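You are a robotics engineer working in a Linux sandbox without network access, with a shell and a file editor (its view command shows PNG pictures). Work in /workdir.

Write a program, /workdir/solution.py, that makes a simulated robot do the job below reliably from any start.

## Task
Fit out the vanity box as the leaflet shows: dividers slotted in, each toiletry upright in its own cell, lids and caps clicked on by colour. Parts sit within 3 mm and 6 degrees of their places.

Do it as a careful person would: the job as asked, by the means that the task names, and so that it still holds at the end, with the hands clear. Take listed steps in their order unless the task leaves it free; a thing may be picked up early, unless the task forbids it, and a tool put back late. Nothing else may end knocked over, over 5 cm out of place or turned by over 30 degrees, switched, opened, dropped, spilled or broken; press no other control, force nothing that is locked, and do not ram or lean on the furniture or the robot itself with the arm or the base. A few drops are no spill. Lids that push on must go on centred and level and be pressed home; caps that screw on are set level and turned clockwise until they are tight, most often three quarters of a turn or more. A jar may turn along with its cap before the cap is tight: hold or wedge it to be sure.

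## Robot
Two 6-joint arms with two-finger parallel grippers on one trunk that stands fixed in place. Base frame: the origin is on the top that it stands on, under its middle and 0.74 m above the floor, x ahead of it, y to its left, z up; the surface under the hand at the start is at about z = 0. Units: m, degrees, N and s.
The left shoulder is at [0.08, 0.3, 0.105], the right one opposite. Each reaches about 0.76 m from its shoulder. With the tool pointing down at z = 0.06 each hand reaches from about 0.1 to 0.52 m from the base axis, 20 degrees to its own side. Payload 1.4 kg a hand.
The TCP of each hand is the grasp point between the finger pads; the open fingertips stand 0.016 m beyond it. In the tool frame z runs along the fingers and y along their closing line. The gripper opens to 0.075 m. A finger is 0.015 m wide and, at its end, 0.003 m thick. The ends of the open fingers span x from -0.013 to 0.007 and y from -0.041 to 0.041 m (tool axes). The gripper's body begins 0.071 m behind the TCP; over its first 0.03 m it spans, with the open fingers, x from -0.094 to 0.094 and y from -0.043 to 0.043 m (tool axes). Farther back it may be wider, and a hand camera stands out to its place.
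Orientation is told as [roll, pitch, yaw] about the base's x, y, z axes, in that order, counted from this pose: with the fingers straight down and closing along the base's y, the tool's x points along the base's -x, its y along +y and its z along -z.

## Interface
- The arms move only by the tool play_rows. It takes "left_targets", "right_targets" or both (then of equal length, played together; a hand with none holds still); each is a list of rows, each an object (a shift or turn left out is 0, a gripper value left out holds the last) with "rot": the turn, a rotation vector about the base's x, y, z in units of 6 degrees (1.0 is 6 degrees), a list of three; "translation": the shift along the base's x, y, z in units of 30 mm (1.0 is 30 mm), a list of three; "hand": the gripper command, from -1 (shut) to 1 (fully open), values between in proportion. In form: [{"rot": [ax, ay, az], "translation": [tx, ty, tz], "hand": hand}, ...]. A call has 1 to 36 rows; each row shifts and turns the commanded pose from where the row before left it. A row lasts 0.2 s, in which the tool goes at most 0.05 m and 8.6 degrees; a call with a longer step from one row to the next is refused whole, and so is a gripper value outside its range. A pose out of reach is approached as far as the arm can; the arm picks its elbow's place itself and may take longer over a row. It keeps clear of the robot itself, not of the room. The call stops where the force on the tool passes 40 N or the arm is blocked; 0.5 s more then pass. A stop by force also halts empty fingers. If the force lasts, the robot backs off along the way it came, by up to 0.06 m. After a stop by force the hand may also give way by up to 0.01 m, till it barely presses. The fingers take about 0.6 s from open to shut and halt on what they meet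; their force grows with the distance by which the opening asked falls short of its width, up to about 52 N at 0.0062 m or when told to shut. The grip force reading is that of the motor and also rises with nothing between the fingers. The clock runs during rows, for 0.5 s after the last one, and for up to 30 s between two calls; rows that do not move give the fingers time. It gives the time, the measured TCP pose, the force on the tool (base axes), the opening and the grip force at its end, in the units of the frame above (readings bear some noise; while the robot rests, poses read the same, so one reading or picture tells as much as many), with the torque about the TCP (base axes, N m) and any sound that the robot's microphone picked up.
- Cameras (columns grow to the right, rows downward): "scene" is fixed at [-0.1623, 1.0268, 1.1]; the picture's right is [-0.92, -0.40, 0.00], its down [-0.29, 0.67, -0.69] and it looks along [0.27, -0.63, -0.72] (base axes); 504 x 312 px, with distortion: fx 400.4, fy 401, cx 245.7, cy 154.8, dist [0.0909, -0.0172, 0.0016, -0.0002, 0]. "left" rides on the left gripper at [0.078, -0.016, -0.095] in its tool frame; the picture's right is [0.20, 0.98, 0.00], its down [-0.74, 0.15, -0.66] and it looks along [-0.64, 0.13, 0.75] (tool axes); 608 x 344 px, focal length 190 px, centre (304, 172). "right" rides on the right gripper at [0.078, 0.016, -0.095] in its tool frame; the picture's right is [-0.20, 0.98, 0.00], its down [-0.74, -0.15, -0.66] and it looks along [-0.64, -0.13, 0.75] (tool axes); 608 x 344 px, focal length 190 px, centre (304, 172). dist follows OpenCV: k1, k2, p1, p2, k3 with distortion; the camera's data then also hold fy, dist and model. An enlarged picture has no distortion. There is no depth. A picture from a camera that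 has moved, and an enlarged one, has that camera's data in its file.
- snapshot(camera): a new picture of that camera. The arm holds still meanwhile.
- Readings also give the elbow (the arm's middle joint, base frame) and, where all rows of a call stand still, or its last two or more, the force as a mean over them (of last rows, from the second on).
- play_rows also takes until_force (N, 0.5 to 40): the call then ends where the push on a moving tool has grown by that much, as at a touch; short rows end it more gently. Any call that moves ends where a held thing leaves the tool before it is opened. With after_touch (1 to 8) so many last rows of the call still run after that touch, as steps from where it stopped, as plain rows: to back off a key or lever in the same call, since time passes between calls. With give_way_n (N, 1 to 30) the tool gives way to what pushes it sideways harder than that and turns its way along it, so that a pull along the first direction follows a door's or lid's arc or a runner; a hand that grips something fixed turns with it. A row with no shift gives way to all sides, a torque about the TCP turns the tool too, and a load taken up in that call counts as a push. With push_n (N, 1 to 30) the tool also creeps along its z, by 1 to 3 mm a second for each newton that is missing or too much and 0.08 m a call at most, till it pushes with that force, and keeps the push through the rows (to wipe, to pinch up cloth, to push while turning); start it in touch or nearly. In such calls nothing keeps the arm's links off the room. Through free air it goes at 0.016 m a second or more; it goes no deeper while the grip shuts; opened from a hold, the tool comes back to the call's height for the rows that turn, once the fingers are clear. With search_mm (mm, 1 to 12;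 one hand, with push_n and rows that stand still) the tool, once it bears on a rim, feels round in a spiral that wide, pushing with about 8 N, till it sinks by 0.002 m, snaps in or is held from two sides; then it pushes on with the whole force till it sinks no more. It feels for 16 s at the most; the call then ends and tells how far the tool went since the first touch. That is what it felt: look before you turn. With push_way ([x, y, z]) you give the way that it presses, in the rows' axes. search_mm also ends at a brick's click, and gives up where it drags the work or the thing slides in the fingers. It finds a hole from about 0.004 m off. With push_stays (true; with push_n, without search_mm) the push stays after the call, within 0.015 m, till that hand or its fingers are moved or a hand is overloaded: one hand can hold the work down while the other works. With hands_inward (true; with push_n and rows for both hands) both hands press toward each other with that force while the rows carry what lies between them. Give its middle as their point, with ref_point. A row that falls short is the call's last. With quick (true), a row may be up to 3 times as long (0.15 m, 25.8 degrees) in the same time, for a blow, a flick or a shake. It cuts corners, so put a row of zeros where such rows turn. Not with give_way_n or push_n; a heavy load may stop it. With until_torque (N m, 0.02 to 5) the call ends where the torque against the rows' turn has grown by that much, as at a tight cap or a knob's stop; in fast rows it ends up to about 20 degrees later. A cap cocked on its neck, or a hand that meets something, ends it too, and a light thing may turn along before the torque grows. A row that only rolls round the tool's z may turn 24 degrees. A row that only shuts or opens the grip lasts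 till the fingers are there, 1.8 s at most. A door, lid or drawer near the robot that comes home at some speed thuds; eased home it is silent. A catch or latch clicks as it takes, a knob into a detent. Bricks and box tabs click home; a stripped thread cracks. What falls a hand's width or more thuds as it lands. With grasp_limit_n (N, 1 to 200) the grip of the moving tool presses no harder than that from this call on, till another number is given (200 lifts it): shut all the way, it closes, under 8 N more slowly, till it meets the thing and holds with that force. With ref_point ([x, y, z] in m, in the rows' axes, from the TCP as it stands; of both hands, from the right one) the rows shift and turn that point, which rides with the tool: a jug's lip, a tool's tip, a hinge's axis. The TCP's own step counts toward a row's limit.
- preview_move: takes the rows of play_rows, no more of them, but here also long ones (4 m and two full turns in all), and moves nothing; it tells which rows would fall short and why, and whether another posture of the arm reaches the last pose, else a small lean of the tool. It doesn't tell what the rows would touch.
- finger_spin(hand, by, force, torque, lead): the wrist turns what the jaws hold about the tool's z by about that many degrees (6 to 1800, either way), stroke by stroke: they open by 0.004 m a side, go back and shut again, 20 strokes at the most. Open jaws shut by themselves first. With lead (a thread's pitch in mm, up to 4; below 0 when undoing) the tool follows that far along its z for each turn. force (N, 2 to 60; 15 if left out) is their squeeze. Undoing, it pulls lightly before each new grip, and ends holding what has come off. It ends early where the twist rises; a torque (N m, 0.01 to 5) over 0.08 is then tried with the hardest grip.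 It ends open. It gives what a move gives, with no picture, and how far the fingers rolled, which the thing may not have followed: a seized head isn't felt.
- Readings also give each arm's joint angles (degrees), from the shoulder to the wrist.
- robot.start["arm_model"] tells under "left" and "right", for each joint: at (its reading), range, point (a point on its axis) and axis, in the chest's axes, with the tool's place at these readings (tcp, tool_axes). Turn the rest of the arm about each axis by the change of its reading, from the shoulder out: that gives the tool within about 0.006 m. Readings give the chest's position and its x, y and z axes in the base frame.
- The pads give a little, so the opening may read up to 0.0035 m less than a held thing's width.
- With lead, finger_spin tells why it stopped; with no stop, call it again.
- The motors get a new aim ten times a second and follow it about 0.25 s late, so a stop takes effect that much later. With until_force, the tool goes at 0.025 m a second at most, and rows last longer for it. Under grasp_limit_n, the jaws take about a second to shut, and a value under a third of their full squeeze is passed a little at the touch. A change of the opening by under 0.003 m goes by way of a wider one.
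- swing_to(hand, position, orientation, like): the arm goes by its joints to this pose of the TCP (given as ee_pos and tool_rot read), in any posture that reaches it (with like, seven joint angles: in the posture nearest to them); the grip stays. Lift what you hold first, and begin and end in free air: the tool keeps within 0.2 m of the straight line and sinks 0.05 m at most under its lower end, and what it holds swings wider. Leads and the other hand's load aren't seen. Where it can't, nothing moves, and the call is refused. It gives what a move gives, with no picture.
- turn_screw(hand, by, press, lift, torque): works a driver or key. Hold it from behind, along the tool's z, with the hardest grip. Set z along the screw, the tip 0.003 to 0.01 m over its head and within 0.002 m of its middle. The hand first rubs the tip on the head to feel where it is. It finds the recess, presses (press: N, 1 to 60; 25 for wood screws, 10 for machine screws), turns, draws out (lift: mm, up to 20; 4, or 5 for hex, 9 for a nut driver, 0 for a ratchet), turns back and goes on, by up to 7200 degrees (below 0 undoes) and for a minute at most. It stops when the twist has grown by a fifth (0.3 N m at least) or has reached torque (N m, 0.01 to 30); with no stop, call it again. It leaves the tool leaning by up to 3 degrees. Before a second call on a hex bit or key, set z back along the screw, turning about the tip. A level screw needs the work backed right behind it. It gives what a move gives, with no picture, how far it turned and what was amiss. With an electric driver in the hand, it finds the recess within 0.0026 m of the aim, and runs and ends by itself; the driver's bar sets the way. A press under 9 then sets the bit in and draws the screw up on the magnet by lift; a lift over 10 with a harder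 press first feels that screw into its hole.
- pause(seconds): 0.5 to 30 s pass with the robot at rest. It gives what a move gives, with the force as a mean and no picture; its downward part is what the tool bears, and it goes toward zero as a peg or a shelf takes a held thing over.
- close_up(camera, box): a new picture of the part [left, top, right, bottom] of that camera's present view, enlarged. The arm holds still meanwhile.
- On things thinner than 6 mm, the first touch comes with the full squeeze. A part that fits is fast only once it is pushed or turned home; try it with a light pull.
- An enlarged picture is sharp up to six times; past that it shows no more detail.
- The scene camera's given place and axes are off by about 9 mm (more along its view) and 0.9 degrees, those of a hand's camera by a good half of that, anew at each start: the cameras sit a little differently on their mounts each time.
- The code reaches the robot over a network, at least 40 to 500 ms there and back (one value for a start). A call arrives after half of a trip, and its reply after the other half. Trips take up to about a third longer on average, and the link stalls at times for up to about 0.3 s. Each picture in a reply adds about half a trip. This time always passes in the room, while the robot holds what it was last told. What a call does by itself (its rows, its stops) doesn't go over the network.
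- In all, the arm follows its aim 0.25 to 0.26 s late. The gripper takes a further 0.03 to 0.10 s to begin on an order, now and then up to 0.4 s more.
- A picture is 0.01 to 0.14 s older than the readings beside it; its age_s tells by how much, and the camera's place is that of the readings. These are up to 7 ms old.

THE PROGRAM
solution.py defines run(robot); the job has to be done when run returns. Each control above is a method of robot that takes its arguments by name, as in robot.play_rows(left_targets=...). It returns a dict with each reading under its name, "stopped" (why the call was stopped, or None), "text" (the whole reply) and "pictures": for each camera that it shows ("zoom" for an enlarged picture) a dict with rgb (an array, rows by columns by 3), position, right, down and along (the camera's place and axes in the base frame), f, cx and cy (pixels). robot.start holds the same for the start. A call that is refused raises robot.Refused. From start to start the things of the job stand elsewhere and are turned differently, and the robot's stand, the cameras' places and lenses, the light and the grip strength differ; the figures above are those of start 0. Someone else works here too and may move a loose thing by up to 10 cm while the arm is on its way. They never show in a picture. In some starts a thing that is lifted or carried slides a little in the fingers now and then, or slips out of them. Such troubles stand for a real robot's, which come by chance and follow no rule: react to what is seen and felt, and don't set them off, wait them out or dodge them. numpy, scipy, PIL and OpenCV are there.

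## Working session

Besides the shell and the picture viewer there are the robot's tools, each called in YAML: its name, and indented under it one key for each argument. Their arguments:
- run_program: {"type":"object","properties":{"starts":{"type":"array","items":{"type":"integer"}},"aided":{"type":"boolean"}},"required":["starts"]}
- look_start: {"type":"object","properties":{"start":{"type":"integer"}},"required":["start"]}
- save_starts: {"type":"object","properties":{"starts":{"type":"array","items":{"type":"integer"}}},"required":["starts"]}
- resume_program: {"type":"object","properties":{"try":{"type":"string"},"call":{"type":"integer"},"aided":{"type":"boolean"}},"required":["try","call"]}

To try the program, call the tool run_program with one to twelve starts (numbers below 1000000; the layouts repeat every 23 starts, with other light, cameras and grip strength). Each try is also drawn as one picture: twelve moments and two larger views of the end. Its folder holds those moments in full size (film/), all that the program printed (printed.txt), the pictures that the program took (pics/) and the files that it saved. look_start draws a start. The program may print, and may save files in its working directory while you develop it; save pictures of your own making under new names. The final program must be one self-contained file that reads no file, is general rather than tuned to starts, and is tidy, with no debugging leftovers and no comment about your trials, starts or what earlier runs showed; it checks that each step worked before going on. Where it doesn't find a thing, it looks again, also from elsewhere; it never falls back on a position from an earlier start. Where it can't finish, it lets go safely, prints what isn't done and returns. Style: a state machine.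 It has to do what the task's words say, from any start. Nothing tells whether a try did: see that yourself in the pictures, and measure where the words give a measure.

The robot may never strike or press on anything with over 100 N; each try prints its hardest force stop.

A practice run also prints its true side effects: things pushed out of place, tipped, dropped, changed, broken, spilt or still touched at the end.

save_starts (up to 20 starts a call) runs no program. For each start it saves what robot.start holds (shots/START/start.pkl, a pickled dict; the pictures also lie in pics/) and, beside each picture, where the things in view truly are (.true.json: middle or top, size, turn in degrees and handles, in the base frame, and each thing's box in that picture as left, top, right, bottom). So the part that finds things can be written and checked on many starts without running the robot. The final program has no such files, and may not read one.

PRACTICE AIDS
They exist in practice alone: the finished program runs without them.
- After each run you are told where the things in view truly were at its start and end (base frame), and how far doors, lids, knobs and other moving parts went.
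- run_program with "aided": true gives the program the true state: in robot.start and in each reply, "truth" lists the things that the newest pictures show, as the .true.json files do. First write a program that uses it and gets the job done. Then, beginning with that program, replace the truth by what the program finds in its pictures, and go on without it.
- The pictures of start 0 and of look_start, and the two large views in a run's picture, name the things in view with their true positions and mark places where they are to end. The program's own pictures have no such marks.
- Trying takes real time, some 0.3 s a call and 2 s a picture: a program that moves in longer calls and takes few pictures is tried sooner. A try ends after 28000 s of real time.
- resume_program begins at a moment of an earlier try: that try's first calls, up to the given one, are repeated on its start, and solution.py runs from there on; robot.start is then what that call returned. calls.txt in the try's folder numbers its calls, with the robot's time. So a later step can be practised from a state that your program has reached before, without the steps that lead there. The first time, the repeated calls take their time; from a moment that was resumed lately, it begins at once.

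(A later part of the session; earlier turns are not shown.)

```bash
cd /workdir && cat src/f_kinematics.py src/g_arm.py
```

```text
# ---------------------------------------------------------------- the arms' kinematics (radians)

UPPER_ARM, FOREARM, ELBOW_KINK, WRIST_LINK = 0.264, 0.2522, 13.76 * DEG, 0.074
TCP_FROM_WRIST = np.array([0.044, 0.0, 0.1653])
JOINT_LOW = np.array([-148, -88, 2, -88, 2, -118]) * DEG
JOINT_HIGH = np.array([173, 118, 175, 88, 178, 118]) * DEG
DOWN = np.diag([-1.0, 1.0, -1.0])


def shoulder_axis(side):
    return np.array([0.06, 0.3 * SIDES[side], 0.105])


def chain(side, q):
    """For joint angles (..., 6): a point on each joint's axis, the axes, and the tool's pose."""
    s, q = SIDES[side], np.asarray(q, float)
    base = spin(2, -s * q[..., 0])
    upper, fore = base @ spin(1, q[..., 1]), base @ spin(1, q[..., 1] + q[..., 2] - ELBOW_KINK)
    link = base @ spin(1, q[..., 1:4].sum(-1))
    R = link @ spin(0, -s * (q[..., 4] - np.pi / 2)) @ spin(2, -s * q[..., 5])
    root = shoulder_axis(side) + 0 * base[..., 0]
    shoulder = root + 0.02 * base[..., 0]
    elbow = shoulder + UPPER_ARM * upper[..., 2]
    knuckle = elbow + FOREARM * fore[..., 2]
    wrist = knuckle + WRIST_LINK * link[..., 2]
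    T = pose(wrist + R @ TCP_FROM_WRIST, R)
    axes = [-s * base[..., 2], base[..., 1], base[..., 1], base[..., 1], -s * link[..., 0], -s * R[..., 2]]
    return np.stack([root, shoulder, elbow, knuckle, wrist, wrist], -2), np.stack(axes, -2), T


def forward(side, q):
    return chain(side, q)[2]


def inverse(side, T):
    """Joint angles for tool poses (..., 4, 4); NaN where the arm is too short."""
    s, R = SIDES[side], T[..., :3, :3]
    wrist = T[..., :3, 3] - R @ TCP_FROM_WRIST - shoulder_axis(side)
    bearing = np.arctan2(wrist[..., 1], wrist[..., 0])
    local = spin(2, -bearing) @ R
    pitch = np.arctan2(local[..., 0, 2], local[..., 2, 2]) % (2 * np.pi)
    roll = -np.arcsin(np.clip(local[..., 1, 2], -1, 1))
    rest = spin(0, -roll) @ spin(1, -pitch) @ local
    u = np.hypot(wrist[..., 0], wrist[..., 1]) - 0.02 - WRIST_LINK * np.sin(pitch)
    v = wrist[..., 2] - WRIST_LINK * np.cos(pitch)
    cos = (u * u + v * v - UPPER_ARM ** 2 - FOREARM ** 2) / (2 * UPPER_ARM * FOREARM)
    bend = np.arccos(np.where(np.abs(cos) <= 1, cos, np.nan))
    lift = np.arctan2(u, v) - np.arctan2(FOREARM * np.sin(bend), UPPER_ARM + FOREARM * np.cos(bend))
    return np.stack([-s * bearing, lift, bend + ELBOW_KINK, pitch - lift - bend - ELBOW_KINK,
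                     np.pi / 2 - s * roll, -s * np.arctan2(rest[..., 1, 0], rest[..., 0, 0])], -1)


def joint_room(q):
    """How far the joints are from their ends, the elbow from straight and the wrist from the first axis.

    It is an angle, below zero where there is no such posture.
    """
    bend = q[..., 2] - ELBOW_KINK
    out = UPPER_ARM * np.sin(q[..., 1]) + FOREARM * np.sin(q[..., 1] + bend) + WRIST_LINK * np.sin(q[..., 1:4].sum(-1))
    ends = np.minimum(q - JOINT_LOW, JOINT_HIGH - q).min(-1)
    return np.nan_to_num(np.min([ends, bend - 20 * DEG, (out - 0.03) / 0.25], 0), nan=-1.0)


def jacobian(side, q):
    """The tool's twist for a turn of each joint."""
    points, axes, T = chain(side, q)
    return np.c_[np.cross(axes, T[:3, 3] - points), axes].T


def weight_torques(side, q):
    """Roughly what the arm's own weight asks of each joint, in N m."""
    points, axes, T = chain(side, q)
    masses = [(1, 1.5, (points[..., 1, :] + points[..., 2, :]) / 2), (2, 1.0, (points[..., 2, :] + points[..., 3, :]) / 2),
              (3, 0.8, points[..., 4, :]), (5, 0.75, T[..., :3, 3] + T[..., :3, :3] @ [-0.04, 0, -0.09])]
    torque = np.zeros(np.shape(q))
    for last, mass, at in masses:
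        lever = np.cross(at[..., None, :] - points, -9.81 * mass * EZ)
        torque[..., :last + 1] += np.sum(lever * axes, -1)[..., :last + 1]
    return torque


def tool_pose(p, yaw, tilt=0.0, roll=0.0):
    """The tool pointing down, leant by tilt toward the heading yaw; its camera is on the side it leans away from."""
    return pose(p, rot(yaw * EZ) @ rot(-tilt * EY) @ rot(roll * EX) @ DOWN)




LINK_RADII = np.array([42] + [36] * 5 + [42, 36] + [30] * 4 + [38, 36, 34, 34]) * MM


def link_balls(side, q):
    """Centres (..., 16, 3) of balls of LINK_RADII that cover the arm from the shoulder to the wrist."""
    points, axes, _ = chain(side, q)
    shoulder, elbow, knuckle, wrist = (points[..., k, :] for k in (1, 2, 3, 4))
    bend = elbow + 0.06 * unit(np.cross(knuckle - elbow, axes[..., 2, :]))
    outward = SIDES[side] * axes[..., 4, :]
    balls = [shoulder + (elbow - shoulder) * k / 6 for k in range(7)] + [bend + (knuckle - bend) * k / 5 for k in range(6)]
    return np.stack(balls + [wrist, wrist + 0.04 * outward, wrist + 0.07 * outward], -2)
# ---------------------------------------------------------------- the arms

class Trouble(Exception):
    """A step did not go as planned."""


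class OutOfBounds(Trouble):
    """The robot would not make a move in full, so it was not begun."""


class BoxLost(Trouble):
    """The box does not show where it was."""


class Link:
    """The connection to the robot: its arms, its latest readings, the clicks heard, and the pose each hand was last told."""

    def __init__(self, robot):
        self.robot, self.reading, self.clicks = robot, dict(robot.start), 0
        self.aims = {side: self.measured(side) for side in SIDES}
        self.arms = [Arm(self, side) for side in SIDES]

    def measured(self, side):
        R = Rotation.from_euler("xyz", self.reading[side + "_tool_rot"], degrees=True).as_matrix()
        return pose(self.reading[side + "_ee_pos"], R @ DOWN)

    def call(self, control, **arguments):
        reply = getattr(self.robot, control)(**arguments)
        self.reading.update(reply)
        self.clicks += "click" in reply["text"]
        for arm in self.arms:
            if reply["stopped"] or "now the measured one" in reply["text"] or arm.side + " hand out of reach" in reply["text"]:
                self.aims[arm.side], arm.drift = self.measured(arm.side), np.zeros(6)
        return reply

    def play(self, side, rows, aim, **options):
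        """Plays rows that end at an aim, and returns why the robot stopped (None if it did not)."""
        before, self.aims[side] = self.aims[side], aim
        try:
            return self.call("play_rows", **{side + "_targets": rows}, **options)["stopped"]
        except self.robot.Refused:
            self.aims[side] = before
            raise


def in_steps(poses):
    """The poses, with more between those that are too far apart for one row."""
    steps = [poses[0]]
    for start, end in zip(poses, poses[1:]):
        twist = twist_to(start, end)
        count = int(max(norm(twist[:3]) / 0.048, norm(twist[3:]) / (8.3 * DEG))) + 1
        steps += [nudged(start, twist * k / count) for k in range(1, count + 1)]
    return np.array(steps)


def rows_for(poses):
    return [{"translation": (step[:3] / 0.03).tolist(), "rot": (step[3:] / (6 * DEG)).tolist()}
            for step in twist_to(poses[:-1], poses[1:])]


def camera_pose(picture):
    axes = np.array([picture["right"], picture["down"], picture["along"]]).T
    return pose(picture["position"], Rotation.from_matrix(axes).as_matrix())


# How far a joint trails its aim: unloaded, and for each N m that it bears.
FRICTION = np.array([0.24, 0.22, 0.19, 0.52, 0.42, 0.36]) * DEG
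LOAD_FRICTION = np.array([0, 0.07, 0.07, 0.07, 0.3, 0]) * DEG
PRESLIDE = 0.1 * DEG
STIFFNESS = np.array([80, 80, 80, 10, 10, 10])  # N m for each radian that a joint is held off its aim
LEVEL = np.array([1, 1, 0.4])  # in placing things, height matters less than the rest
SUBSETS = np.array(list(itertools.product((0.0, 1.0), repeat=6)))

# What calibration finds for an arm: the joints' offsets, their give per N m, and the twists of its foot and camera.
OFFSET, GIVE, FOOT, MOUNT = (slice(k, k + 6) for k in range(0, 24, 6))
USUAL_ERRORS = np.r_[np.zeros(6), np.array([0, 0.05, 0.2, 0.3, 1, 0]) * DEG, np.zeros(12)]
ERROR_SPREAD = np.r_[[2.5 * DEG] * 6, np.array([0.01, 0.06, 0.12, 0.3, 0.7, 0.01]) * DEG,
                     [6 * MM] * 3, 0.8 * DEG, 0.8 * DEG, 0.01 * DEG, [5 * MM] * 3, [0.5 * DEG] * 3]


class Arm:
    """One arm. Postures are true joint angles; the motors' readings differ from them by the calibrated errors."""

    def __init__(self, link, side):
        self.link, self.side = link, side
        picture = link.reading["pictures"][side]
        self.given_mount = inv(link.measured(side)) @ camera_pose(picture)
        self.focal, self.centre = picture["f"], np.array([picture["cx"], picture["cy"]]) - 0.5
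        self.size = np.array(picture["rgb"].shape[1::-1])
        self.errors, self.white = USUAL_ERRORS.copy(), np.full(3, 140.0)
        self.held, self.hold, self.drift = None, None, np.zeros(6)

    # -- where it is

    def slack(self, motors, errors):
        return errors[OFFSET] + errors[GIVE] * weight_torques(self.side, motors)

    def foot(self, errors):
        stand = pose(shoulder_axis(self.side))
        return nudged(stand, errors[FOOT]) @ inv(stand)

    def camera_for(self, motors, errors):
        hand = self.foot(errors) @ forward(self.side, motors + self.slack(motors, errors))
        return hand @ nudged(self.given_mount, errors[MOUNT])

    @property
    def base(self):
        return self.foot(self.errors)

    @property
    def mount(self):
        return nudged(self.given_mount, self.errors[MOUNT])

    @property
    def motors(self):
        return inverse(self.side, self.link.measured(self.side))

    @property
    def posture(self):
        return self.posture_at(self.motors)

    @property
    def hand(self):
        return self.hand_at(self.posture)

    @property
    def width(self):
        return self.link.reading[self.side + "_width"]

    def posture_at(self, motors):
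        return motors + self.slack(motors, self.errors)

    def hand_at(self, q):
        return self.base @ forward(self.side, q)

    def posture_for(self, T):
        return inverse(self.side, inv(self.base) @ T)

    def motors_for(self, q):
        return q - self.slack(q - self.slack(q, self.errors), self.errors)

    def room(self, q):
        return joint_room(self.motors_for(q))

    def limbs(self, q, margin=0.0):
        return Thing("arm", Balls(apply(self.base, link_balls(self.side, q)), LINK_RADII + margin), np.eye(4))

    def body(self, q, width, margin=0.0):
        """The arm as an obstacle."""
        centres, radii = hand_balls(self.side, round(width / MM))
        hand = Thing("hand", Balls(centres[radii > 0], radii[radii > 0] + margin), self.hand_at(q))
        return [self.limbs(q, margin), hand] + hand_things(self.side, hand.T, width)[:2]

    # -- moving

    def send(self, aims, opening=None, **options):
        """Plays the joints' aims, one a row; longer moves are first put to the robot, which may find them out of bounds."""
        poses = [nudged(T, -self.drift) for T in forward(self.side, np.clip(aims, JOINT_LOW, JOINT_HIGH))]
        poses = in_steps([self.link.aims[self.side]] + poses)
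        if len(poses) > 5:
            keys = np.unique(np.linspace(0, len(poses) - 1, 37).round().astype(int))
            verdict = self.link.robot.preview_move(**{self.side + "_targets": rows_for(poses[keys])})["text"]
            if "fall short" in verdict:
                say("preview", self.side, verdict[verdict.find("(row"):][:90], len(keys))  # dev
                raise OutOfBounds("the robot would not get there")
        for first in range(0, len(poses) - 1, 36):
            batch = poses[first:first + 37]
            self.play(rows_for(batch), batch[-1], opening, **options)
            if norm(twist_to(self.link.aims[self.side], batch[-1])[:3]) > 0.03:
                raise Trouble("the robot did not get there")

    def play(self, rows, aim, opening=None, **options):
        if opening is not None:
            rows[0]["hand"] = float(np.clip(2 * opening / WIDEST - 1, -1, 1))
        stopped = self.link.play(self.side, rows, aim, **options)
        if self.held:
            self.held.T = self.hand @ self.hold
        if stopped:
            raise Trouble(stopped)

    def friction(self, motors):
        return FRICTION + LOAD_FRICTION * np.abs(weight_torques(self.side, motors))

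    def give(self, motors, point, force):
        """How far the joints' aims must lie beyond them for a point in the tool's frame to bear down with so many N."""
        points, axes, T = chain(self.side, motors)
        return np.sum(np.cross(apply(T, point)[..., None, :] - points, -force * EZ) * axes, -1) / STIFFNESS

    def bearing(self, motors):
        """The aims at which the joints, without friction, would stay as they are under the load in the hand."""
        return motors + (self.give(motors, apply(self.hold, self.held.middle), -self.held.weight) if self.held else 0)

    @property
    def aims(self):
        aims = inverse(self.side, nudged(self.link.aims[self.side], self.drift))
        return self.motors if np.isnan(aims).any() else aims

    @property
    def lead(self):
        """How far each joint's aim is ahead of it."""
        return self.aims - self.bearing(self.motors)

    def draw(self, postures, **options):
        """Draws the joints through postures, one a row, with their aims ahead by as much as friction holds them back.

        The robot's aim drifts a little from what it is told; afterwards the joints' lag shows by how much.
        """
        path = np.vstack([self.motors, self.motors_for(np.array(postures))])
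        frictions = self.friction(path)
        leads = [np.clip(self.lead, -frictions[0], frictions[0])]
        for step, friction in zip(np.diff(path, axis=0), frictions[1:]):
            leads.append(np.sign(step) * friction + (leads[-1] - np.sign(step) * friction) * np.exp(-np.abs(step) / PRESLIDE))
        self.send(self.bearing(path[1:]) + leads[1:], **options)
        lead, friction, moved = leads[-1], frictions[-1], self.motors - path[0]
        slid = (np.abs(lead) > 0.8 * friction) & ((moved * np.sign(lead) > 1.5 * PRESLIDE) | (np.ptp(path, axis=0) > 2 * DEG))
        lag = np.where(slid, lead, np.clip(self.lead, -friction, friction))
        drift = twist_to(self.link.aims[self.side], forward(self.side, self.bearing(self.motors) + lag))
        self.drift = drift / max(1, norm(drift[:3]) / (14 * MM), norm(drift[3:]) / (3.5 * DEG))
        if len(postures) > 1: LINES.append(f"      drift {self.side[0]} {(drift * U6).round(1)} {self.held.name if self.held else ''} z{np.sign(forward(self.side, path[-1])[2, 3] - forward(self.side, path[max(0, len(path) - 4)])[2, 3])} q3 {self.motors[2] / DEG:.0f}")  # dev
        if norm(forward(self.side, self.motors)[:3, 3] - forward(self.side, path[-1])[:3, 3]) > 22 * MM:
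            raise Trouble("something holds the hand back")

    def paced(self, postures, speeds):
        """One posture a row along a path; speeds are the shares of full speed between its postures."""
        postures = np.array(postures)
        steps = twist_to(forward(self.side, postures[:-1]), forward(self.side, postures[1:]))
        rows = np.max([norm(steps[:, :3]) / 0.04, norm(steps[:, 3:]) / (6.5 * DEG),
                       np.abs(np.diff(postures, axis=0)).max(1) / (8 * DEG)], 0) / speeds
        marks = np.r_[0, np.cumsum(rows + 1e-9)]
        pace = np.r_[0.4, 0.75, np.ones(max(0, int(np.ceil(marks[-1] - 2.2)))), 0.7, 0.35] if marks[-1] > 1 else np.ones(1)
        times = np.cumsum(pace) / pace.sum() * marks[-1]
        return np.array([np.interp(times, marks, joint) for joint in postures.T]).T

    def follow(self, postures, speeds=1.0, **options):
        """Goes along a path that begins where the arm is."""
        rows = self.paced([self.posture, *postures], speeds)
        self.draw([*rows, rows[-1]], **options)

    def line_to(self, T):
        """Postures along the straight line to a pose."""
        start = self.hand
        twist = twist_to(start, T)
        count = int(max(norm(twist[:3]) / (8 * MM), norm(twist[3:]) / (3 * DEG))) + 1
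        postures = self.posture_for(np.array([nudged(start, twist * k / count) for k in range(1, count + 1)]))
        if self.room(postures).min() < -0.5 * DEG:
            raise Trouble("a pose is out of reach")
        return postures

    def glide(self, T, speed=0.4, **options):
        """Moves straight to a pose."""
        self.follow(self.line_to(T), speed, **options)

    def miss(self, T, points):
        """How far the worst of some points, given in the tool's frame, is from where the pose T would put it."""
        return norm((apply(self.hand, points) - apply(T, points)) * LEVEL).max()

    def nudge(self, T, points):
        """A step toward a pose close by. A joint that moves lands a little off, so only those move that are worth it."""
        arms = apply(self.hand, points) - self.hand[:3, 3]
        twists = np.kron(np.eye(2), self.base[:3, :3]) @ jacobian(self.side, self.posture)
        J = ((twists[:3].T[:, None] + np.cross(twists[3:].T[:, None], arms)) * LEVEL).reshape(6, -1).T
        wanted, options = ((apply(T, points) - apply(self.hand, points)) * LEVEL).ravel(), []
        friction, lead = self.friction(self.motors), self.lead
        for moving in SUBSETS:
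            A = J * moving
            step = np.linalg.solve(A.T @ A + len(points) * (0.3 * MM / DEG) ** 2 * np.eye(6), A.T @ wanted)
            scatter = moving * (0.03 * DEG + 0.12 * np.abs(np.sign(step) * friction - lead))
            options.append((np.sum((A @ step - wanted) ** 2) + np.sum((J * scatter) ** 2), step))
        return min(options, key=lambda each: each[0])[1]

    def settle(self, T, points, tolerance=0.8 * MM, tries=6):
        """Works the joints toward a pose nearby until the points are within the tolerance."""
        for _ in range(tries):
            if self.miss(T, points) < tolerance:
                return
            if self.miss(T, points) > 10 * MM:
                self.glide(T)
            else:
                self.draw([self.posture + self.nudge(T, points)])

    def press(self, T, point, force):
        """Keeps the hand at a pose while a point in the tool's frame bears down with so many N."""
        motors = self.motors_for(self.posture_for(T))
        give, friction = self.give(motors, point, force), self.friction(motors)
        self.send(np.linspace(self.aims, motors + give + np.clip(give, -friction, friction), 4)[1:])

    def relax(self):
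        """Stops pushing, wherever the hand is."""
        if (np.abs(self.lead) > 1.5 * self.friction(self.motors)).any():
            self.send(self.motors[None])

    def swing_up(self):
        """Lifts the hand a little by its joints, after which its aim is known."""
        T = forward(self.side, rise(self, self.motors, 0.02)[-1])
        angles = Rotation.from_matrix(T[:3, :3] @ DOWN).as_euler("xyz", degrees=True)
        self.link.call("swing_to", hand=self.side, position=T[:3, 3].tolist(), orientation=angles.tolist())
        self.link.aims[self.side], self.drift = T, np.zeros(6)

    def open_to(self, width, **options):
        self.play([{}], self.link.aims[self.side], width, **options)

    # -- seeing

    def look(self, points=None):
        """A picture from the hand's camera, enlarged round the points if there are any."""
        T, box = self.hand @ self.mount, None
        if points is not None:
            uv = np.clip(project(apply(inv(T), points), self.focal, self.centre), 0, self.size)
            half = min(0.5, max(0.1, ((np.ptp(uv, axis=0) / 2 + 12) / self.size).max())) * self.size
            middle = np.clip((uv.min(0) + uv.max(0)) / 2, half, self.size - half)
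            if half[0] < 0.45 * self.size[0]:
                box = [int(x) for x in np.r_[middle - half, middle + half]]
        if box:
            picture = self.link.call("close_up", camera=self.side, box=box)["pictures"]["zoom"]
        else:
            picture = self.link.call("snapshot", camera=self.side)["pictures"][self.side]
        return Shot(picture, self, None if points is None else norm(points.mean(0) - T[:3, 3]))


FINEST = 0.33 * MM


class Shot(View):
    """A view from a hand, with the readings at which it was taken; at the given distance it is no finer than is of use."""

    def __init__(self, picture, arm, distance=None):
        scale = np.clip(np.round(8 * distance / FINEST / picture["f"]) / 8, 0.25, 1) if distance else 1
        rgb = cv2.resize(picture["rgb"], None, fx=scale, fy=scale, interpolation=cv2.INTER_AREA)
        super().__init__(rgb, scale * picture["f"], scale * np.array([picture["cx"], picture["cy"]]) - 0.5, None, arm.white)
        self.arm, self.stance = arm, {each: (each.motors, each.width) for each in arm.link.arms}
        self.place()

    def place(self):
        """Works out where the camera and the robot were, by the present calibration."""
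        self.robot = []
        for arm, (motors, width) in self.stance.items():
            q = arm.posture_at(motors)
            if arm is self.arm:
                self.T, self.riders = arm.hand_at(q) @ arm.mount, hand_things(arm.side, inv(arm.mount), width)
            self.robot += [arm.limbs(q)] if arm is self.arm else arm.body(q, width)
```

```bash
cd /workdir && cat src/h_search.py src/i_paths.py src/j_calibration.py
```

```text
# ---------------------------------------------------------------- finding things by their colours

class Evidence:
    """What a view says about where a thing may be, beside the things that are known already."""

    def __init__(self, view, known):
        self.view = view
        w, h = view.size // 4
        grid = np.stack(np.meshgrid(np.arange(w), np.arange(h)), -1).reshape(-1, 2) * 4 + 1.5
        _, depth, _, paints = cast(view.hiders + known, view.eye, view.rays(grid))
        self.depth, self.usual = np.minimum(depth, 9).reshape(h, w), np.zeros(view.rgb.shape[:2], np.float32)
        for paint in np.unique(paints):
            name = PAINT_NAMES[paint]
            where = cv2.dilate(np.uint8(paints == paint).reshape(h, w), np.ones((3, 3)))
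            where = cv2.resize(where, tuple(view.size), interpolation=cv2.INTER_NEAREST)
            self.usual = np.maximum(self.usual, where * (view.like(name) if PAINTS[name] else np.float32(0.6)))

    def news(self, paint, at):
        """How well the pixels at (rows, columns) suit a paint and not the known things."""
        return self.view.like(paint, at) * (1 - self.usual[at])

    def pixels(self, uv):
        uv = np.clip(uv + 0.5, 0, self.view.size // 4 * 4 - 1).astype(int)
        return uv[..., 1], uv[..., 0]

    def weigh(self, thing, poses):
        """For each pose: the area that speaks for it less the area that speaks against it, and the area in sight.

        A thing should show its own paints, and they should end at its outline.
        """
        view, (points, normals, paints, area) = self.view, thing.shape.skin
        local = (inv(view.T) @ poses).astype(np.float32)
        X = apply(local, points.astype(np.float32))
        distance = np.sqrt(np.einsum("...i,...i", X, X))
        facing = -np.einsum("...i,...i", X, normals.astype(np.float32) @ local[:, :3, :3].transpose(0, 2, 1))
        uv = project(X, view.f, view.centre.astype(np.float32))
        v, u = self.pixels(uv)
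        shown = area * np.maximum(facing, 0) / distance * (view.inside(uv) & (self.depth[v // 4, u // 4] > distance - 6 * MM))
        worth = np.zeros(shown.shape, np.float32)
        for paint in np.unique(paints):
            name, at = PAINT_NAMES[paint], (v[:, paints == paint], u[:, paints == paint])
            like = view.like(name, at) if PAINTS[name] else np.maximum(view.like("white", at), view.like(thing.paint, at)).clip(0.55)
            worth[:, paints == paint] = like * (2 - self.usual[at]) - 1
        ways = np.c_[np.cos(np.arange(10) * 36 * DEG), np.sin(np.arange(10) * 36 * DEG)].astype(np.float32)
        ring = np.take_along_axis(uv, (uv @ ways.T).argmax(1)[..., None], 1)
        ring = ring + ways * (2 + 4 * MM * view.f / distance.mean(1))[:, None, None]
        around = self.news(thing.paint, self.pixels(np.concatenate([ring, (ring + np.roll(ring, 1, 1)) / 2], 1)))
        seen = shown.sum(1)
        return (shown * worth).sum(1) - 0.8 * around.mean(1) * seen, seen

    def votes(self, points, paints):
        """How well each point shows one of the paints, and whether it is in sight at all."""
        X = self.view.local(points)
        uv = project(X, self.view.f, self.view.centre)
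        v, u = self.pixels(uv)
        seen = self.view.inside(uv) & (self.depth[v // 4, u // 4] > norm(X) - 6 * MM)
        return np.max([self.news(paint, (v, u)) for paint in paints], 0) * seen, seen


def weigh(evidence, thing, poses):
    """The merit of each pose in several views: about 1 at best, and small if little is in sight."""
    weight, seen = np.sum([each.weigh(thing, poses) for each in evidence], 0)
    return weight / (0.3 * seen + 0.7 * len(evidence) * len(thing.shape.skin[0]) * thing.shape.skin[3] / 4)


def tally(evidence, paints, xs, ys, heights):
    """For a grid of points: the votes of all the views for some paints, and how many views see each point."""
    grid = np.stack(np.meshgrid(xs, ys, heights, indexing="ij"), -1)
    return np.sum([each.votes(grid, paints) for each in evidence], 0)


def likely_places(evidence, thing, low, high, count):
    """For each of a thing's cues, the places within an area at which the views agree best in showing it."""
    pitch = max(8 * MM, thing.reach / 8)
    heights = np.linspace(12 * MM, max(12 * MM, thing.shape.bounds[1][2]), 1 + int(thing.shape.bounds[1][2] / (2 * pitch)))
    xs, ys = (np.arange(a, b, pitch) for a, b in zip(low, high))
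    places = []
    for cue in thing.cues:
        votes, seen = tally(evidence, [cue], xs, ys, heights)
        score = cv2.GaussianBlur((votes / (seen + 1)).max(2) ** 2, (0, 0), 0.25 * thing.reach / pitch)
        for _ in range(count):
            i, j = np.unravel_index(score.argmax(), score.shape)
            place = np.array([xs[i], ys[j]])
            if score[i, j] > 0.01 and all(norm(place - other) > 0.4 * thing.reach for other in places):
                places.append(place)
            score[np.hypot(xs[:, None] - xs[i], ys - ys[j]) < 0.02 + thing.reach] = 0
    return places


def grounded(thing, centres, R, ground):
    """Poses with the middle over the centres and the lowest corner at the height of the ground."""
    T = pose(np.c_[centres[:, :2], ground], R)
    T[:, :2, 3] -= (R @ thing.middle)[:, :2]
    T[:, 2, 3] -= (thing.shape.corners @ R[:, 2].T).min(0)
    return T


def search(evidence, thing, place, rest, rng, ground=(0.0, 0.0), turn=np.pi):
    """The merit and the best pose of a thing that rests in some way near a place; poses are drawn and bred."""
    tilt, play, roll = np.array(rest) * DEG
    spread = 6 * MM + 0.3 * thing.reach
    drawn = rng.normal([*place, 0, np.mean(ground), tilt], [spread, spread, turn, np.ptp(ground), play], (300, 5))
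    for shrink in (0.4, 0.25, 0.12, 0.06, 0):
        drawn[:, 3] = np.clip(drawn[:, 3], *ground)
        poses = grounded(thing, drawn, spin(2, drawn[:, 2]) @ spin(0, drawn[:, 4]) @ spin(2, roll), drawn[:, 3])
        merit = weigh(evidence, thing, poses)
        order = np.argsort(-merit)
        elite = drawn[order[:10]]
        step = shrink * np.array([spread, spread, min(turn, 0.9), 2 * np.ptp(ground), play])
        drawn = np.vstack([elite, np.repeat(elite, 9, 0) + rng.normal(0, step, (90, 5))])
    return merit[order[0]], poses[order[0]]
# ---------------------------------------------------------------- clearance, paths and places to look from

FAR = 0.05


def segment_distance(points, a, b):
    along = np.clip(np.sum((points - a) * (b - a), -1) / np.sum((b - a) ** 2, -1), 0, 1)
    return norm(points - a - along[..., None] * (b - a))


def gaps(centres, radii, obstacles):
    """For sets of balls (sets, balls, 3): how far each set stays from the obstacles, up to FAR."""
    least = np.full(len(centres), FAR)
    flat, sizes = centres.reshape(-1, 3), np.tile(radii, len(centres))
    if not len(flat):
        return least
    low, high = flat.min(0) - radii.max() - FAR, flat.max(0) + radii.max() + FAR
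    for thing in obstacles:
        corners = thing.corners
        bottom, top = corners.min(0), corners.max(0)
        if (bottom < high).all() and (top > low).all():
            near = np.flatnonzero(flat[:, 2] - sizes < top[2] + FAR / 2)
            near = near[(np.abs(flat[near] - (bottom + top) / 2) - sizes[near, None] < (top - bottom + FAR) / 2).all(1)]
            if len(near):
                np.minimum.at(least, near // len(radii), thing.distance(flat[near]) - sizes[near])
    return least


def clearance(arm, postures, obstacles, width, thinning=1):
    """How far the arm stays from the obstacles, the table and itself in each posture, up to FAR.

    The links and the bulk of the hand count as larger than they are, the fingers do not.
    """
    centres, radii = hand_balls(arm.side, round(width / MM))
    keep = (radii > 0) | (np.arange(len(radii)) // 2 % thinning == 0)
    hand = apply(arm.hand_at(postures), centres[keep])
    links = apply(arm.base, link_balls(arm.side, postures))
    balls, sizes = np.concatenate([hand, links[:, 3:]], 1), np.r_[radii[keep], LINK_RADII[3:] + 4 * MM]
    return np.min([gaps(balls, sizes, obstacles), (balls[..., 2] - sizes).min(1), own_clearance(arm, postures, width)], 0)


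def own_clearance(arm, postures, width):
    """How far the hand stays from where the robot, going by its motors, takes it to meet its own arm."""
    (centres, radii), motors = hand_balls(arm.side, round(width / MM)), arm.motors_for(postures)
    keep = (radii > 0) | (np.arange(len(radii)) % 13 < 2)
    hand, links = apply(forward(arm.side, motors), centres[keep]), link_balls(arm.side, motors)
    upper = (segment_distance(hand, links[:, :1], links[:, 6:7]) - radii[keep]).min(1) - 0.054
    return np.minimum(upper, segment_distance(hand[:, -1], links[:, 7], links[:, 12]) - 0.045)


def load_clearance(thing, poses, obstacles):
    """How far a thing stays from the obstacles and the table at each pose."""
    points = apply(poses, np.vstack([thing.shape.skin[0][:110], thing.shape.corners[::1 + len(thing.shape.corners) // 50]]))
    return np.minimum(gaps(points, np.zeros(points.shape[1]), obstacles), points[..., 2].min(1))


def room_for(arm, postures, obstacles, width):
    """The clearance of the arm and of what it holds."""
    least = clearance(arm, postures, obstacles, width, 3)
    if arm.held:
        least = np.minimum(least, load_clearance(arm.held, arm.hand_at(postures) @ arm.hold, obstacles))
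    return least


def rise(arm, q, height, way=EZ):
    """Postures 10 mm apart that take the hand straight up from q, leaning it outward only as far as the arm needs that."""
    T, postures = arm.hand_at(q), [q]
    wrist = apply(T, -TCP_FROM_WRIST) - shoulder_axis(arm.side)
    axis, lean = unit(np.cross(wrist, EZ)), 0.0
    for up in np.arange(0.01, height + 1e-6, 0.01):
        leans = lean + np.arange(0, 9, 1.0) * DEG
        options = arm.posture_for(pose(T[:3, 3] + up * way, np.array([rot(axis * a) for a in leans]) @ T[:3, :3]))
        good = np.flatnonzero(arm.room(options) > min(2 * DEG, arm.room(q)))
        if not len(good):
            break
        lean = leans[good[0]]
        postures.append(options[good[0]])
    return np.array(postures)


def between(a, b):
    count = int(np.abs(b - a).max() / (3 * DEG)) + 1
    return a + (b - a) * np.arange(1, count + 1)[:, None] / count


def plan_path(arm, goal, obstacles, width, rng, detour=False):
    """Postures and speeds that take the arm to the goal: up, across in the clear, and down; a detour is a random way."""
    def free(postures):
        return room_for(arm, postures, obstacles, width)

    def ways_up(q):
        postures = rise(arm, q, 0.18)
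        room = free(postures)
        hemmed = np.flatnonzero(room < min(room[0] - 2 * MM, 6 * MM))
        top = hemmed[0] if len(hemmed) else len(postures)
        clear = np.flatnonzero(room[:top] >= min(WANTED_GAP, room[:top].max()))
        return [postures[:k + 1] for k in sorted({min(clear[0] + more, clear[-1]) for more in (0, 4, 9, 18)})]

    def tucked(q):
        return np.r_[q[0], TUCKED[1:4], q[4:]]

    ups, downs = ways_up(arm.posture), ways_up(goal)
    tries = sorted(([up, [], down] for up in ups for down in downs), key=lambda way: len(way[0]) + len(way[2]))
    for up, down in ((ups[0], downs[0]), (ups[-1], downs[-1])):
        a, b = up[-1], down[-1]
        tries += [[up, vias, down] for vias in ([tucked((a + b) / 2)], [tucked(a), tucked(b)], [tucked(a)], [tucked(b)])]
    if detour:
        tries = []
    for k in range(80):
        up, down = ups[rng.integers(len(ups))], downs[rng.integers(len(downs))]
        ends = [up[-1], down[-1]] if k % 2 else [(up[-1] + down[-1]) / 2]
        vias = [q + (tucked(q) - q) * rng.uniform() + rng.normal(0, [0.2, 0.2, 0.3, 0.4, 0.3, 0.5]) for q in ends]
        if arm.room(np.array(vias)).min() > 3 * DEG:
            tries.append([up, vias, down])
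    best = None
    for up, vias, down in tries:
        keys = [up[-1], *vias, down[-1]]
        across = np.vstack([up[-1:]] + [between(a, b) for a, b in zip(keys, keys[1:])])
        room = free(across)
        gone = np.r_[0, np.cumsum(norm(np.diff(arm.hand_at(across)[:, :3, 3], axis=0)))]
        wanted = np.minimum(WANTED_GAP, np.minimum(room[0] + 0.15 * gone, room[-1] + 0.15 * (gone[-1] - gone)) - MM)
        lack = (wanted - room).max() + (arm.room(across).min() < min(0, arm.room(across[0])))
        if best is None or lack < best[0]:
            best = lack, up, across, down
        if lack <= 0:
            break
    lack, up, across, down = best
    if lack > 0.6 * WANTED_GAP:
        raise Trouble("no clear way")
    speeds = np.r_[[0.45] * (len(up) - 1), [1.0 if lack <= 0 else 0.5] * (len(across) - 1), [0.45] * (len(down) - 1)]
    return np.vstack([up[1:], across[1:], down[-2::-1] if len(down) > 1 else down[:0]]), speeds


WANTED_GAP = 22 * MM
TUCKED = np.array([0, -45, 120, 55, 90, 0]) * DEG


def viewpoint(arm, points, obstacles, hiders, rng, distance=0.25, elevation=55, unlike=(), facing=()):
    """A posture from which the hand's camera sees the points, and what is amiss with it as a cost.

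    unlike lists postures to differ from, facing the directions from which the points are best seen.
    """
    count, target = 8000, points.mean(0)
    rising = np.clip(rng.normal(elevation, 14, count), 12, 88) * DEG
    bearing = rng.uniform(-np.pi, np.pi, count)
    away = distance * np.exp(rng.normal(0, 0.25, count))
    sight = spin(2, bearing) @ spin(1, np.pi / 2 + rising) @ spin(2, rng.uniform(-np.pi, np.pi, count))
    R = sight @ spin(0, -rng.uniform(12, 32, count) * DEG) @ spin(1, rng.normal(0, 14, count) * DEG)
    cameras = pose(target - away[:, None] * sight[..., 2], R)
    postures = arm.posture_for(cameras @ inv(arm.mount))
    good = arm.room(postures) > 5 * DEG
    postures, cameras = postures[good], cameras[good]
    X = np.einsum("nkj,nji->nki", points - cameras[:, None, :3, 3], cameras[:, :3, :3])
    framed = (np.abs(project(X, arm.focal, 0)) < arm.size / 2 - 8).all(-1)
    cost = (3 * (1 - framed.mean(1)) + np.abs(np.log(away[good] / distance)) + np.abs(rising[good] / DEG - elevation) / 40
            + 0.12 * norm(postures - arm.posture))
    if len(unlike):
        cost -= np.minimum(cdist(postures, np.array(unlike)).min(1), 1.5)
    if len(facing):
        cost += 2 * (1 - (unit(cameras[:, :3, 3] - target) @ np.transpose(facing)).max(1))
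    order = []
    for batch in np.array_split(np.argsort(cost), 1 + len(cost) // 80):
        if len(order) < 25:
            order += list(batch[room_for(arm, postures[batch], obstacles, arm.width) > WANTED_GAP])
    order = np.array(order[:30], int)
    if not len(order):
        if distance > 0.9:
            raise Trouble("no place to look from")
        return viewpoint(arm, points, obstacles, hiders, rng, 1.25 * distance, max(25, elevation - 8), unlike, facing)
    for k in order:
        eye, hand = cameras[k, :3, 3], cameras[k] @ inv(arm.mount)
        depth = cast(hiders + hand_things(arm.side, hand, arm.width), eye, unit(points - eye))[1]
        cost[k] += 3 * np.mean(framed[k] & (depth < norm(points - eye) - 8 * MM))
    return postures[order[cost[order].argmin()]], cost[order].min()


def lookout(arm, cells, need, obstacles, hiders, rng):
    """The posture that shows the most of the cells that need to be seen, and how well it shows each."""
    def quality(cameras):
        X = np.einsum("nkj,nji->nki", cells - cameras[:, None, :3, 3], cameras[:, :3, :3])
        uv, distance = project(X, arm.focal, arm.centre), norm(X)
        framed = ((uv > 10) & (uv < arm.size - 10)).all(-1)
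        u, v = (np.clip(uv, 0, arm.size - 1) // 8).astype(int).transpose(2, 0, 1)
        return framed * open_sight[v, u] * np.minimum(1, 0.4 / distance) ** 2 * np.minimum(1, 1.3 * cameras[:, 2:3, 3] / distance)

    uv = np.stack(np.meshgrid(*(np.arange(4, n + 8, 8) for n in arm.size)), -1)
    rays = unit(np.dstack([(uv - arm.centre) / arm.focal, np.ones(uv.shape[:2])])) @ arm.mount[:3, :3].T
    hidden = cast(hand_things(arm.side, np.eye(4), arm.width), arm.mount[:3, 3], rays.reshape(-1, 3))[0] >= 0
    open_sight = 1 - cv2.dilate(np.uint8(hidden).reshape(uv.shape[:2]), np.ones((3, 3)))
    postures = rng.uniform([-100, -60, 30, 130, 45, -110], [100, 40, 150, 235, 135, 110], (3000, 6)) * DEG
    postures[:, 3] -= postures[:, 1] + postures[:, 2]
    postures = postures[arm.room(postures) > 5 * DEG]
    postures = postures[room_for(arm, postures, obstacles, arm.width) > WANTED_GAP][:700]
    cameras = arm.hand_at(postures) @ arm.mount
    shown, effort = quality(cameras), 1 + 0.06 * norm(postures - arm.posture)
    best = np.argsort(-shown @ need / effort)[:40]
    for k in best:
        to = cells - cameras[k, :3, 3]
        shown[k] *= cast(hiders + [arm.limbs(postures[k])], cameras[k, :3, 3], unit(to))[1] > norm(to)
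    k = best[(shown[best] @ need / effort[best]).argmax()]
    return postures[k], shown[k]
# ---------------------------------------------------------------- calibration

def table_colour(views):
    """The colour that the table has in a camera: the commonest near-grey where the table should be."""
    pixels = []
    for view in views:
        grid = np.stack(np.meshgrid(*(np.arange(2, n, 4) for n in view.size)), -1).reshape(-1, 2)
        x, y, _ = view.on_level(grid, 0).T
        pixels.append(view.rgb[grid[:, 1], grid[:, 0]][(x > -0.05) & (x < 0.5) & (np.abs(y) < 0.4)])
    pixels = np.float32(np.vstack(pixels))
    pixels = pixels[pixels.mean(1) > 0.6 * np.percentile(pixels.mean(1), 85)]
    chroma, grey = pixels / pixels.mean(1, keepdims=True), np.array([1.0, 1.06, 0.92])
    for within in (0.15, 0.08, 0.05, 0.03, 0.03):
        near = norm(chroma - grey) <= max(within, np.percentile(norm(chroma - grey), 3))
        grey = np.median(chroma[near], 0)
    return np.median(pixels[near], 0)


def root_of(information):
    return np.linalg.cholesky(information).T


class Calibration:
    """Finds the arms' errors and the box's place from how the cameras saw the box and the fingers."""

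    def __init__(self, arms, room):
        self.arms, self.room, self.box = arms, room, room.box
        self.sightings, self.mounts = {arm: [] for arm in arms}, {arm: [] for arm in arms}

    def add_fingers(self, shot):
        arm = shot.arm
        own = View(shot.rgb, shot.f, shot.centre, arm.given_mount, shot.white)
        hand = hand_things(arm.side, np.eye(4), shot.stance[arm][1])
        fit = Fit([own], hand, {own: firmness(5, 0.5)}, hand[:2], ((1, 7), (1, 5), (0, 5), (0, 2.5)))
        self.mounts[arm].append((min(fit.share.values()), twist_to(arm.given_mount, own.T), fit.gained + fit.prior))

    def box_poses(self, shot, rough):
        """Where the box may be for a view: where it is known to be, then where its colours put it."""
        if self.box.T is not None:
            yield self.box.T
        if rough:
            evidence = self.room.evidence([shot], self.box)
            places = likely_places(evidence, self.box, (0.12, -0.4), (0.55, 0.4), 2)
            for _, T, _ in self.room.candidates(evidence, self.box, places)[:1]:
                yield from (T @ flat_pose(0, 0, quarter * np.pi / 2) for quarter in (0, 1))

    def add_box(self, shot):
        """Fits a camera's pose to the box and, if that works, learns from it."""
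        rough, camera, found = len(self.sightings[shot.arm]) < 5, shot.T, [(0.45, None)]
        for T in self.box_poses(shot, rough):
            if self.box.T is not None and np.cos(heading(T[:, 0]) - heading(self.box.T[:, 0])) < 0:
                T = T @ flat_pose(0, 0, np.pi)
            box = self.box.at(T)
            for stages in ((((2, 6), (1, 7), (1, 4)),) if rough else ()) + (((0, 5), (0, 2.5), (0, 2.5)),):
                fit = Fit([shot], [box] + self.room.stands, {shot: firmness(20, 4) if rough else firmness(6, 1.2)}, [box], stages)
            if fit.length[box] > 200:
                found.append((fit.share[box], (T, shot.T, fit.doubt(shot))))
            shot.T = camera
            if T is self.box.T and fit.share[box] > 0.6:
                break
        best = max(found, key=lambda each: each[0])[1]
        shot.note = np.round(max(f[0] for f in found), 2)  # dev
        if best:
            T, camera, doubt = best
            turn = np.kron(np.eye(2), T[:3, :3])
            doubt = turn.T @ doubt @ turn + np.linalg.inv(firmness(0.8, 0.12))
            self.sightings[shot.arm].append((shot.stance[shot.arm][0], inv(T) @ camera, root_of(np.linalg.inv(doubt))))
            if self.box.T is None:
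                self.box.T = T
            self.solve()

    def misfits(self, x):
        box, misfits = flat_pose(*x[:3]), []
        for arm, errors in zip(self.arms, x[3:].reshape(-1, len(USUAL_ERRORS))):
            misfits.append(0.5 * (errors - USUAL_ERRORS) / ERROR_SPREAD)
            if self.mounts[arm]:
                _, twists, informations = zip(*sorted(self.mounts[arm], key=lambda mount: -mount[0])[:5])
                misfits.append(root_of(np.mean(informations, 0)) @ (errors[MOUNT] - np.median(twists, 0)))
            if self.sightings[arm]:
                motors, cameras, roots = map(np.array, zip(*self.sightings[arm]))
                off = twist_to(inv(box) @ arm.camera_for(motors, errors), cameras)
                misfits.append(0.5 * np.einsum("nij,nj->ni", roots, off).ravel())
        return np.concatenate(misfits)

    def solve(self):
        start = np.r_[self.box.T[:2, 3], heading(self.box.T[:, 0]), np.ravel([arm.errors for arm in self.arms])]
        scale = np.r_[0.01, 0.01, 0.02, np.tile(ERROR_SPREAD, len(self.arms))]
        x = least_squares(self.misfits, start, x_scale=scale, loss="soft_l1", max_nfev=25, ftol=1e-4).x
        self.box.T = flat_pose(*x[:3])
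        for arm, errors in zip(self.arms, x[3:].reshape(-1, len(USUAL_ERRORS))):
            arm.errors = errors
```

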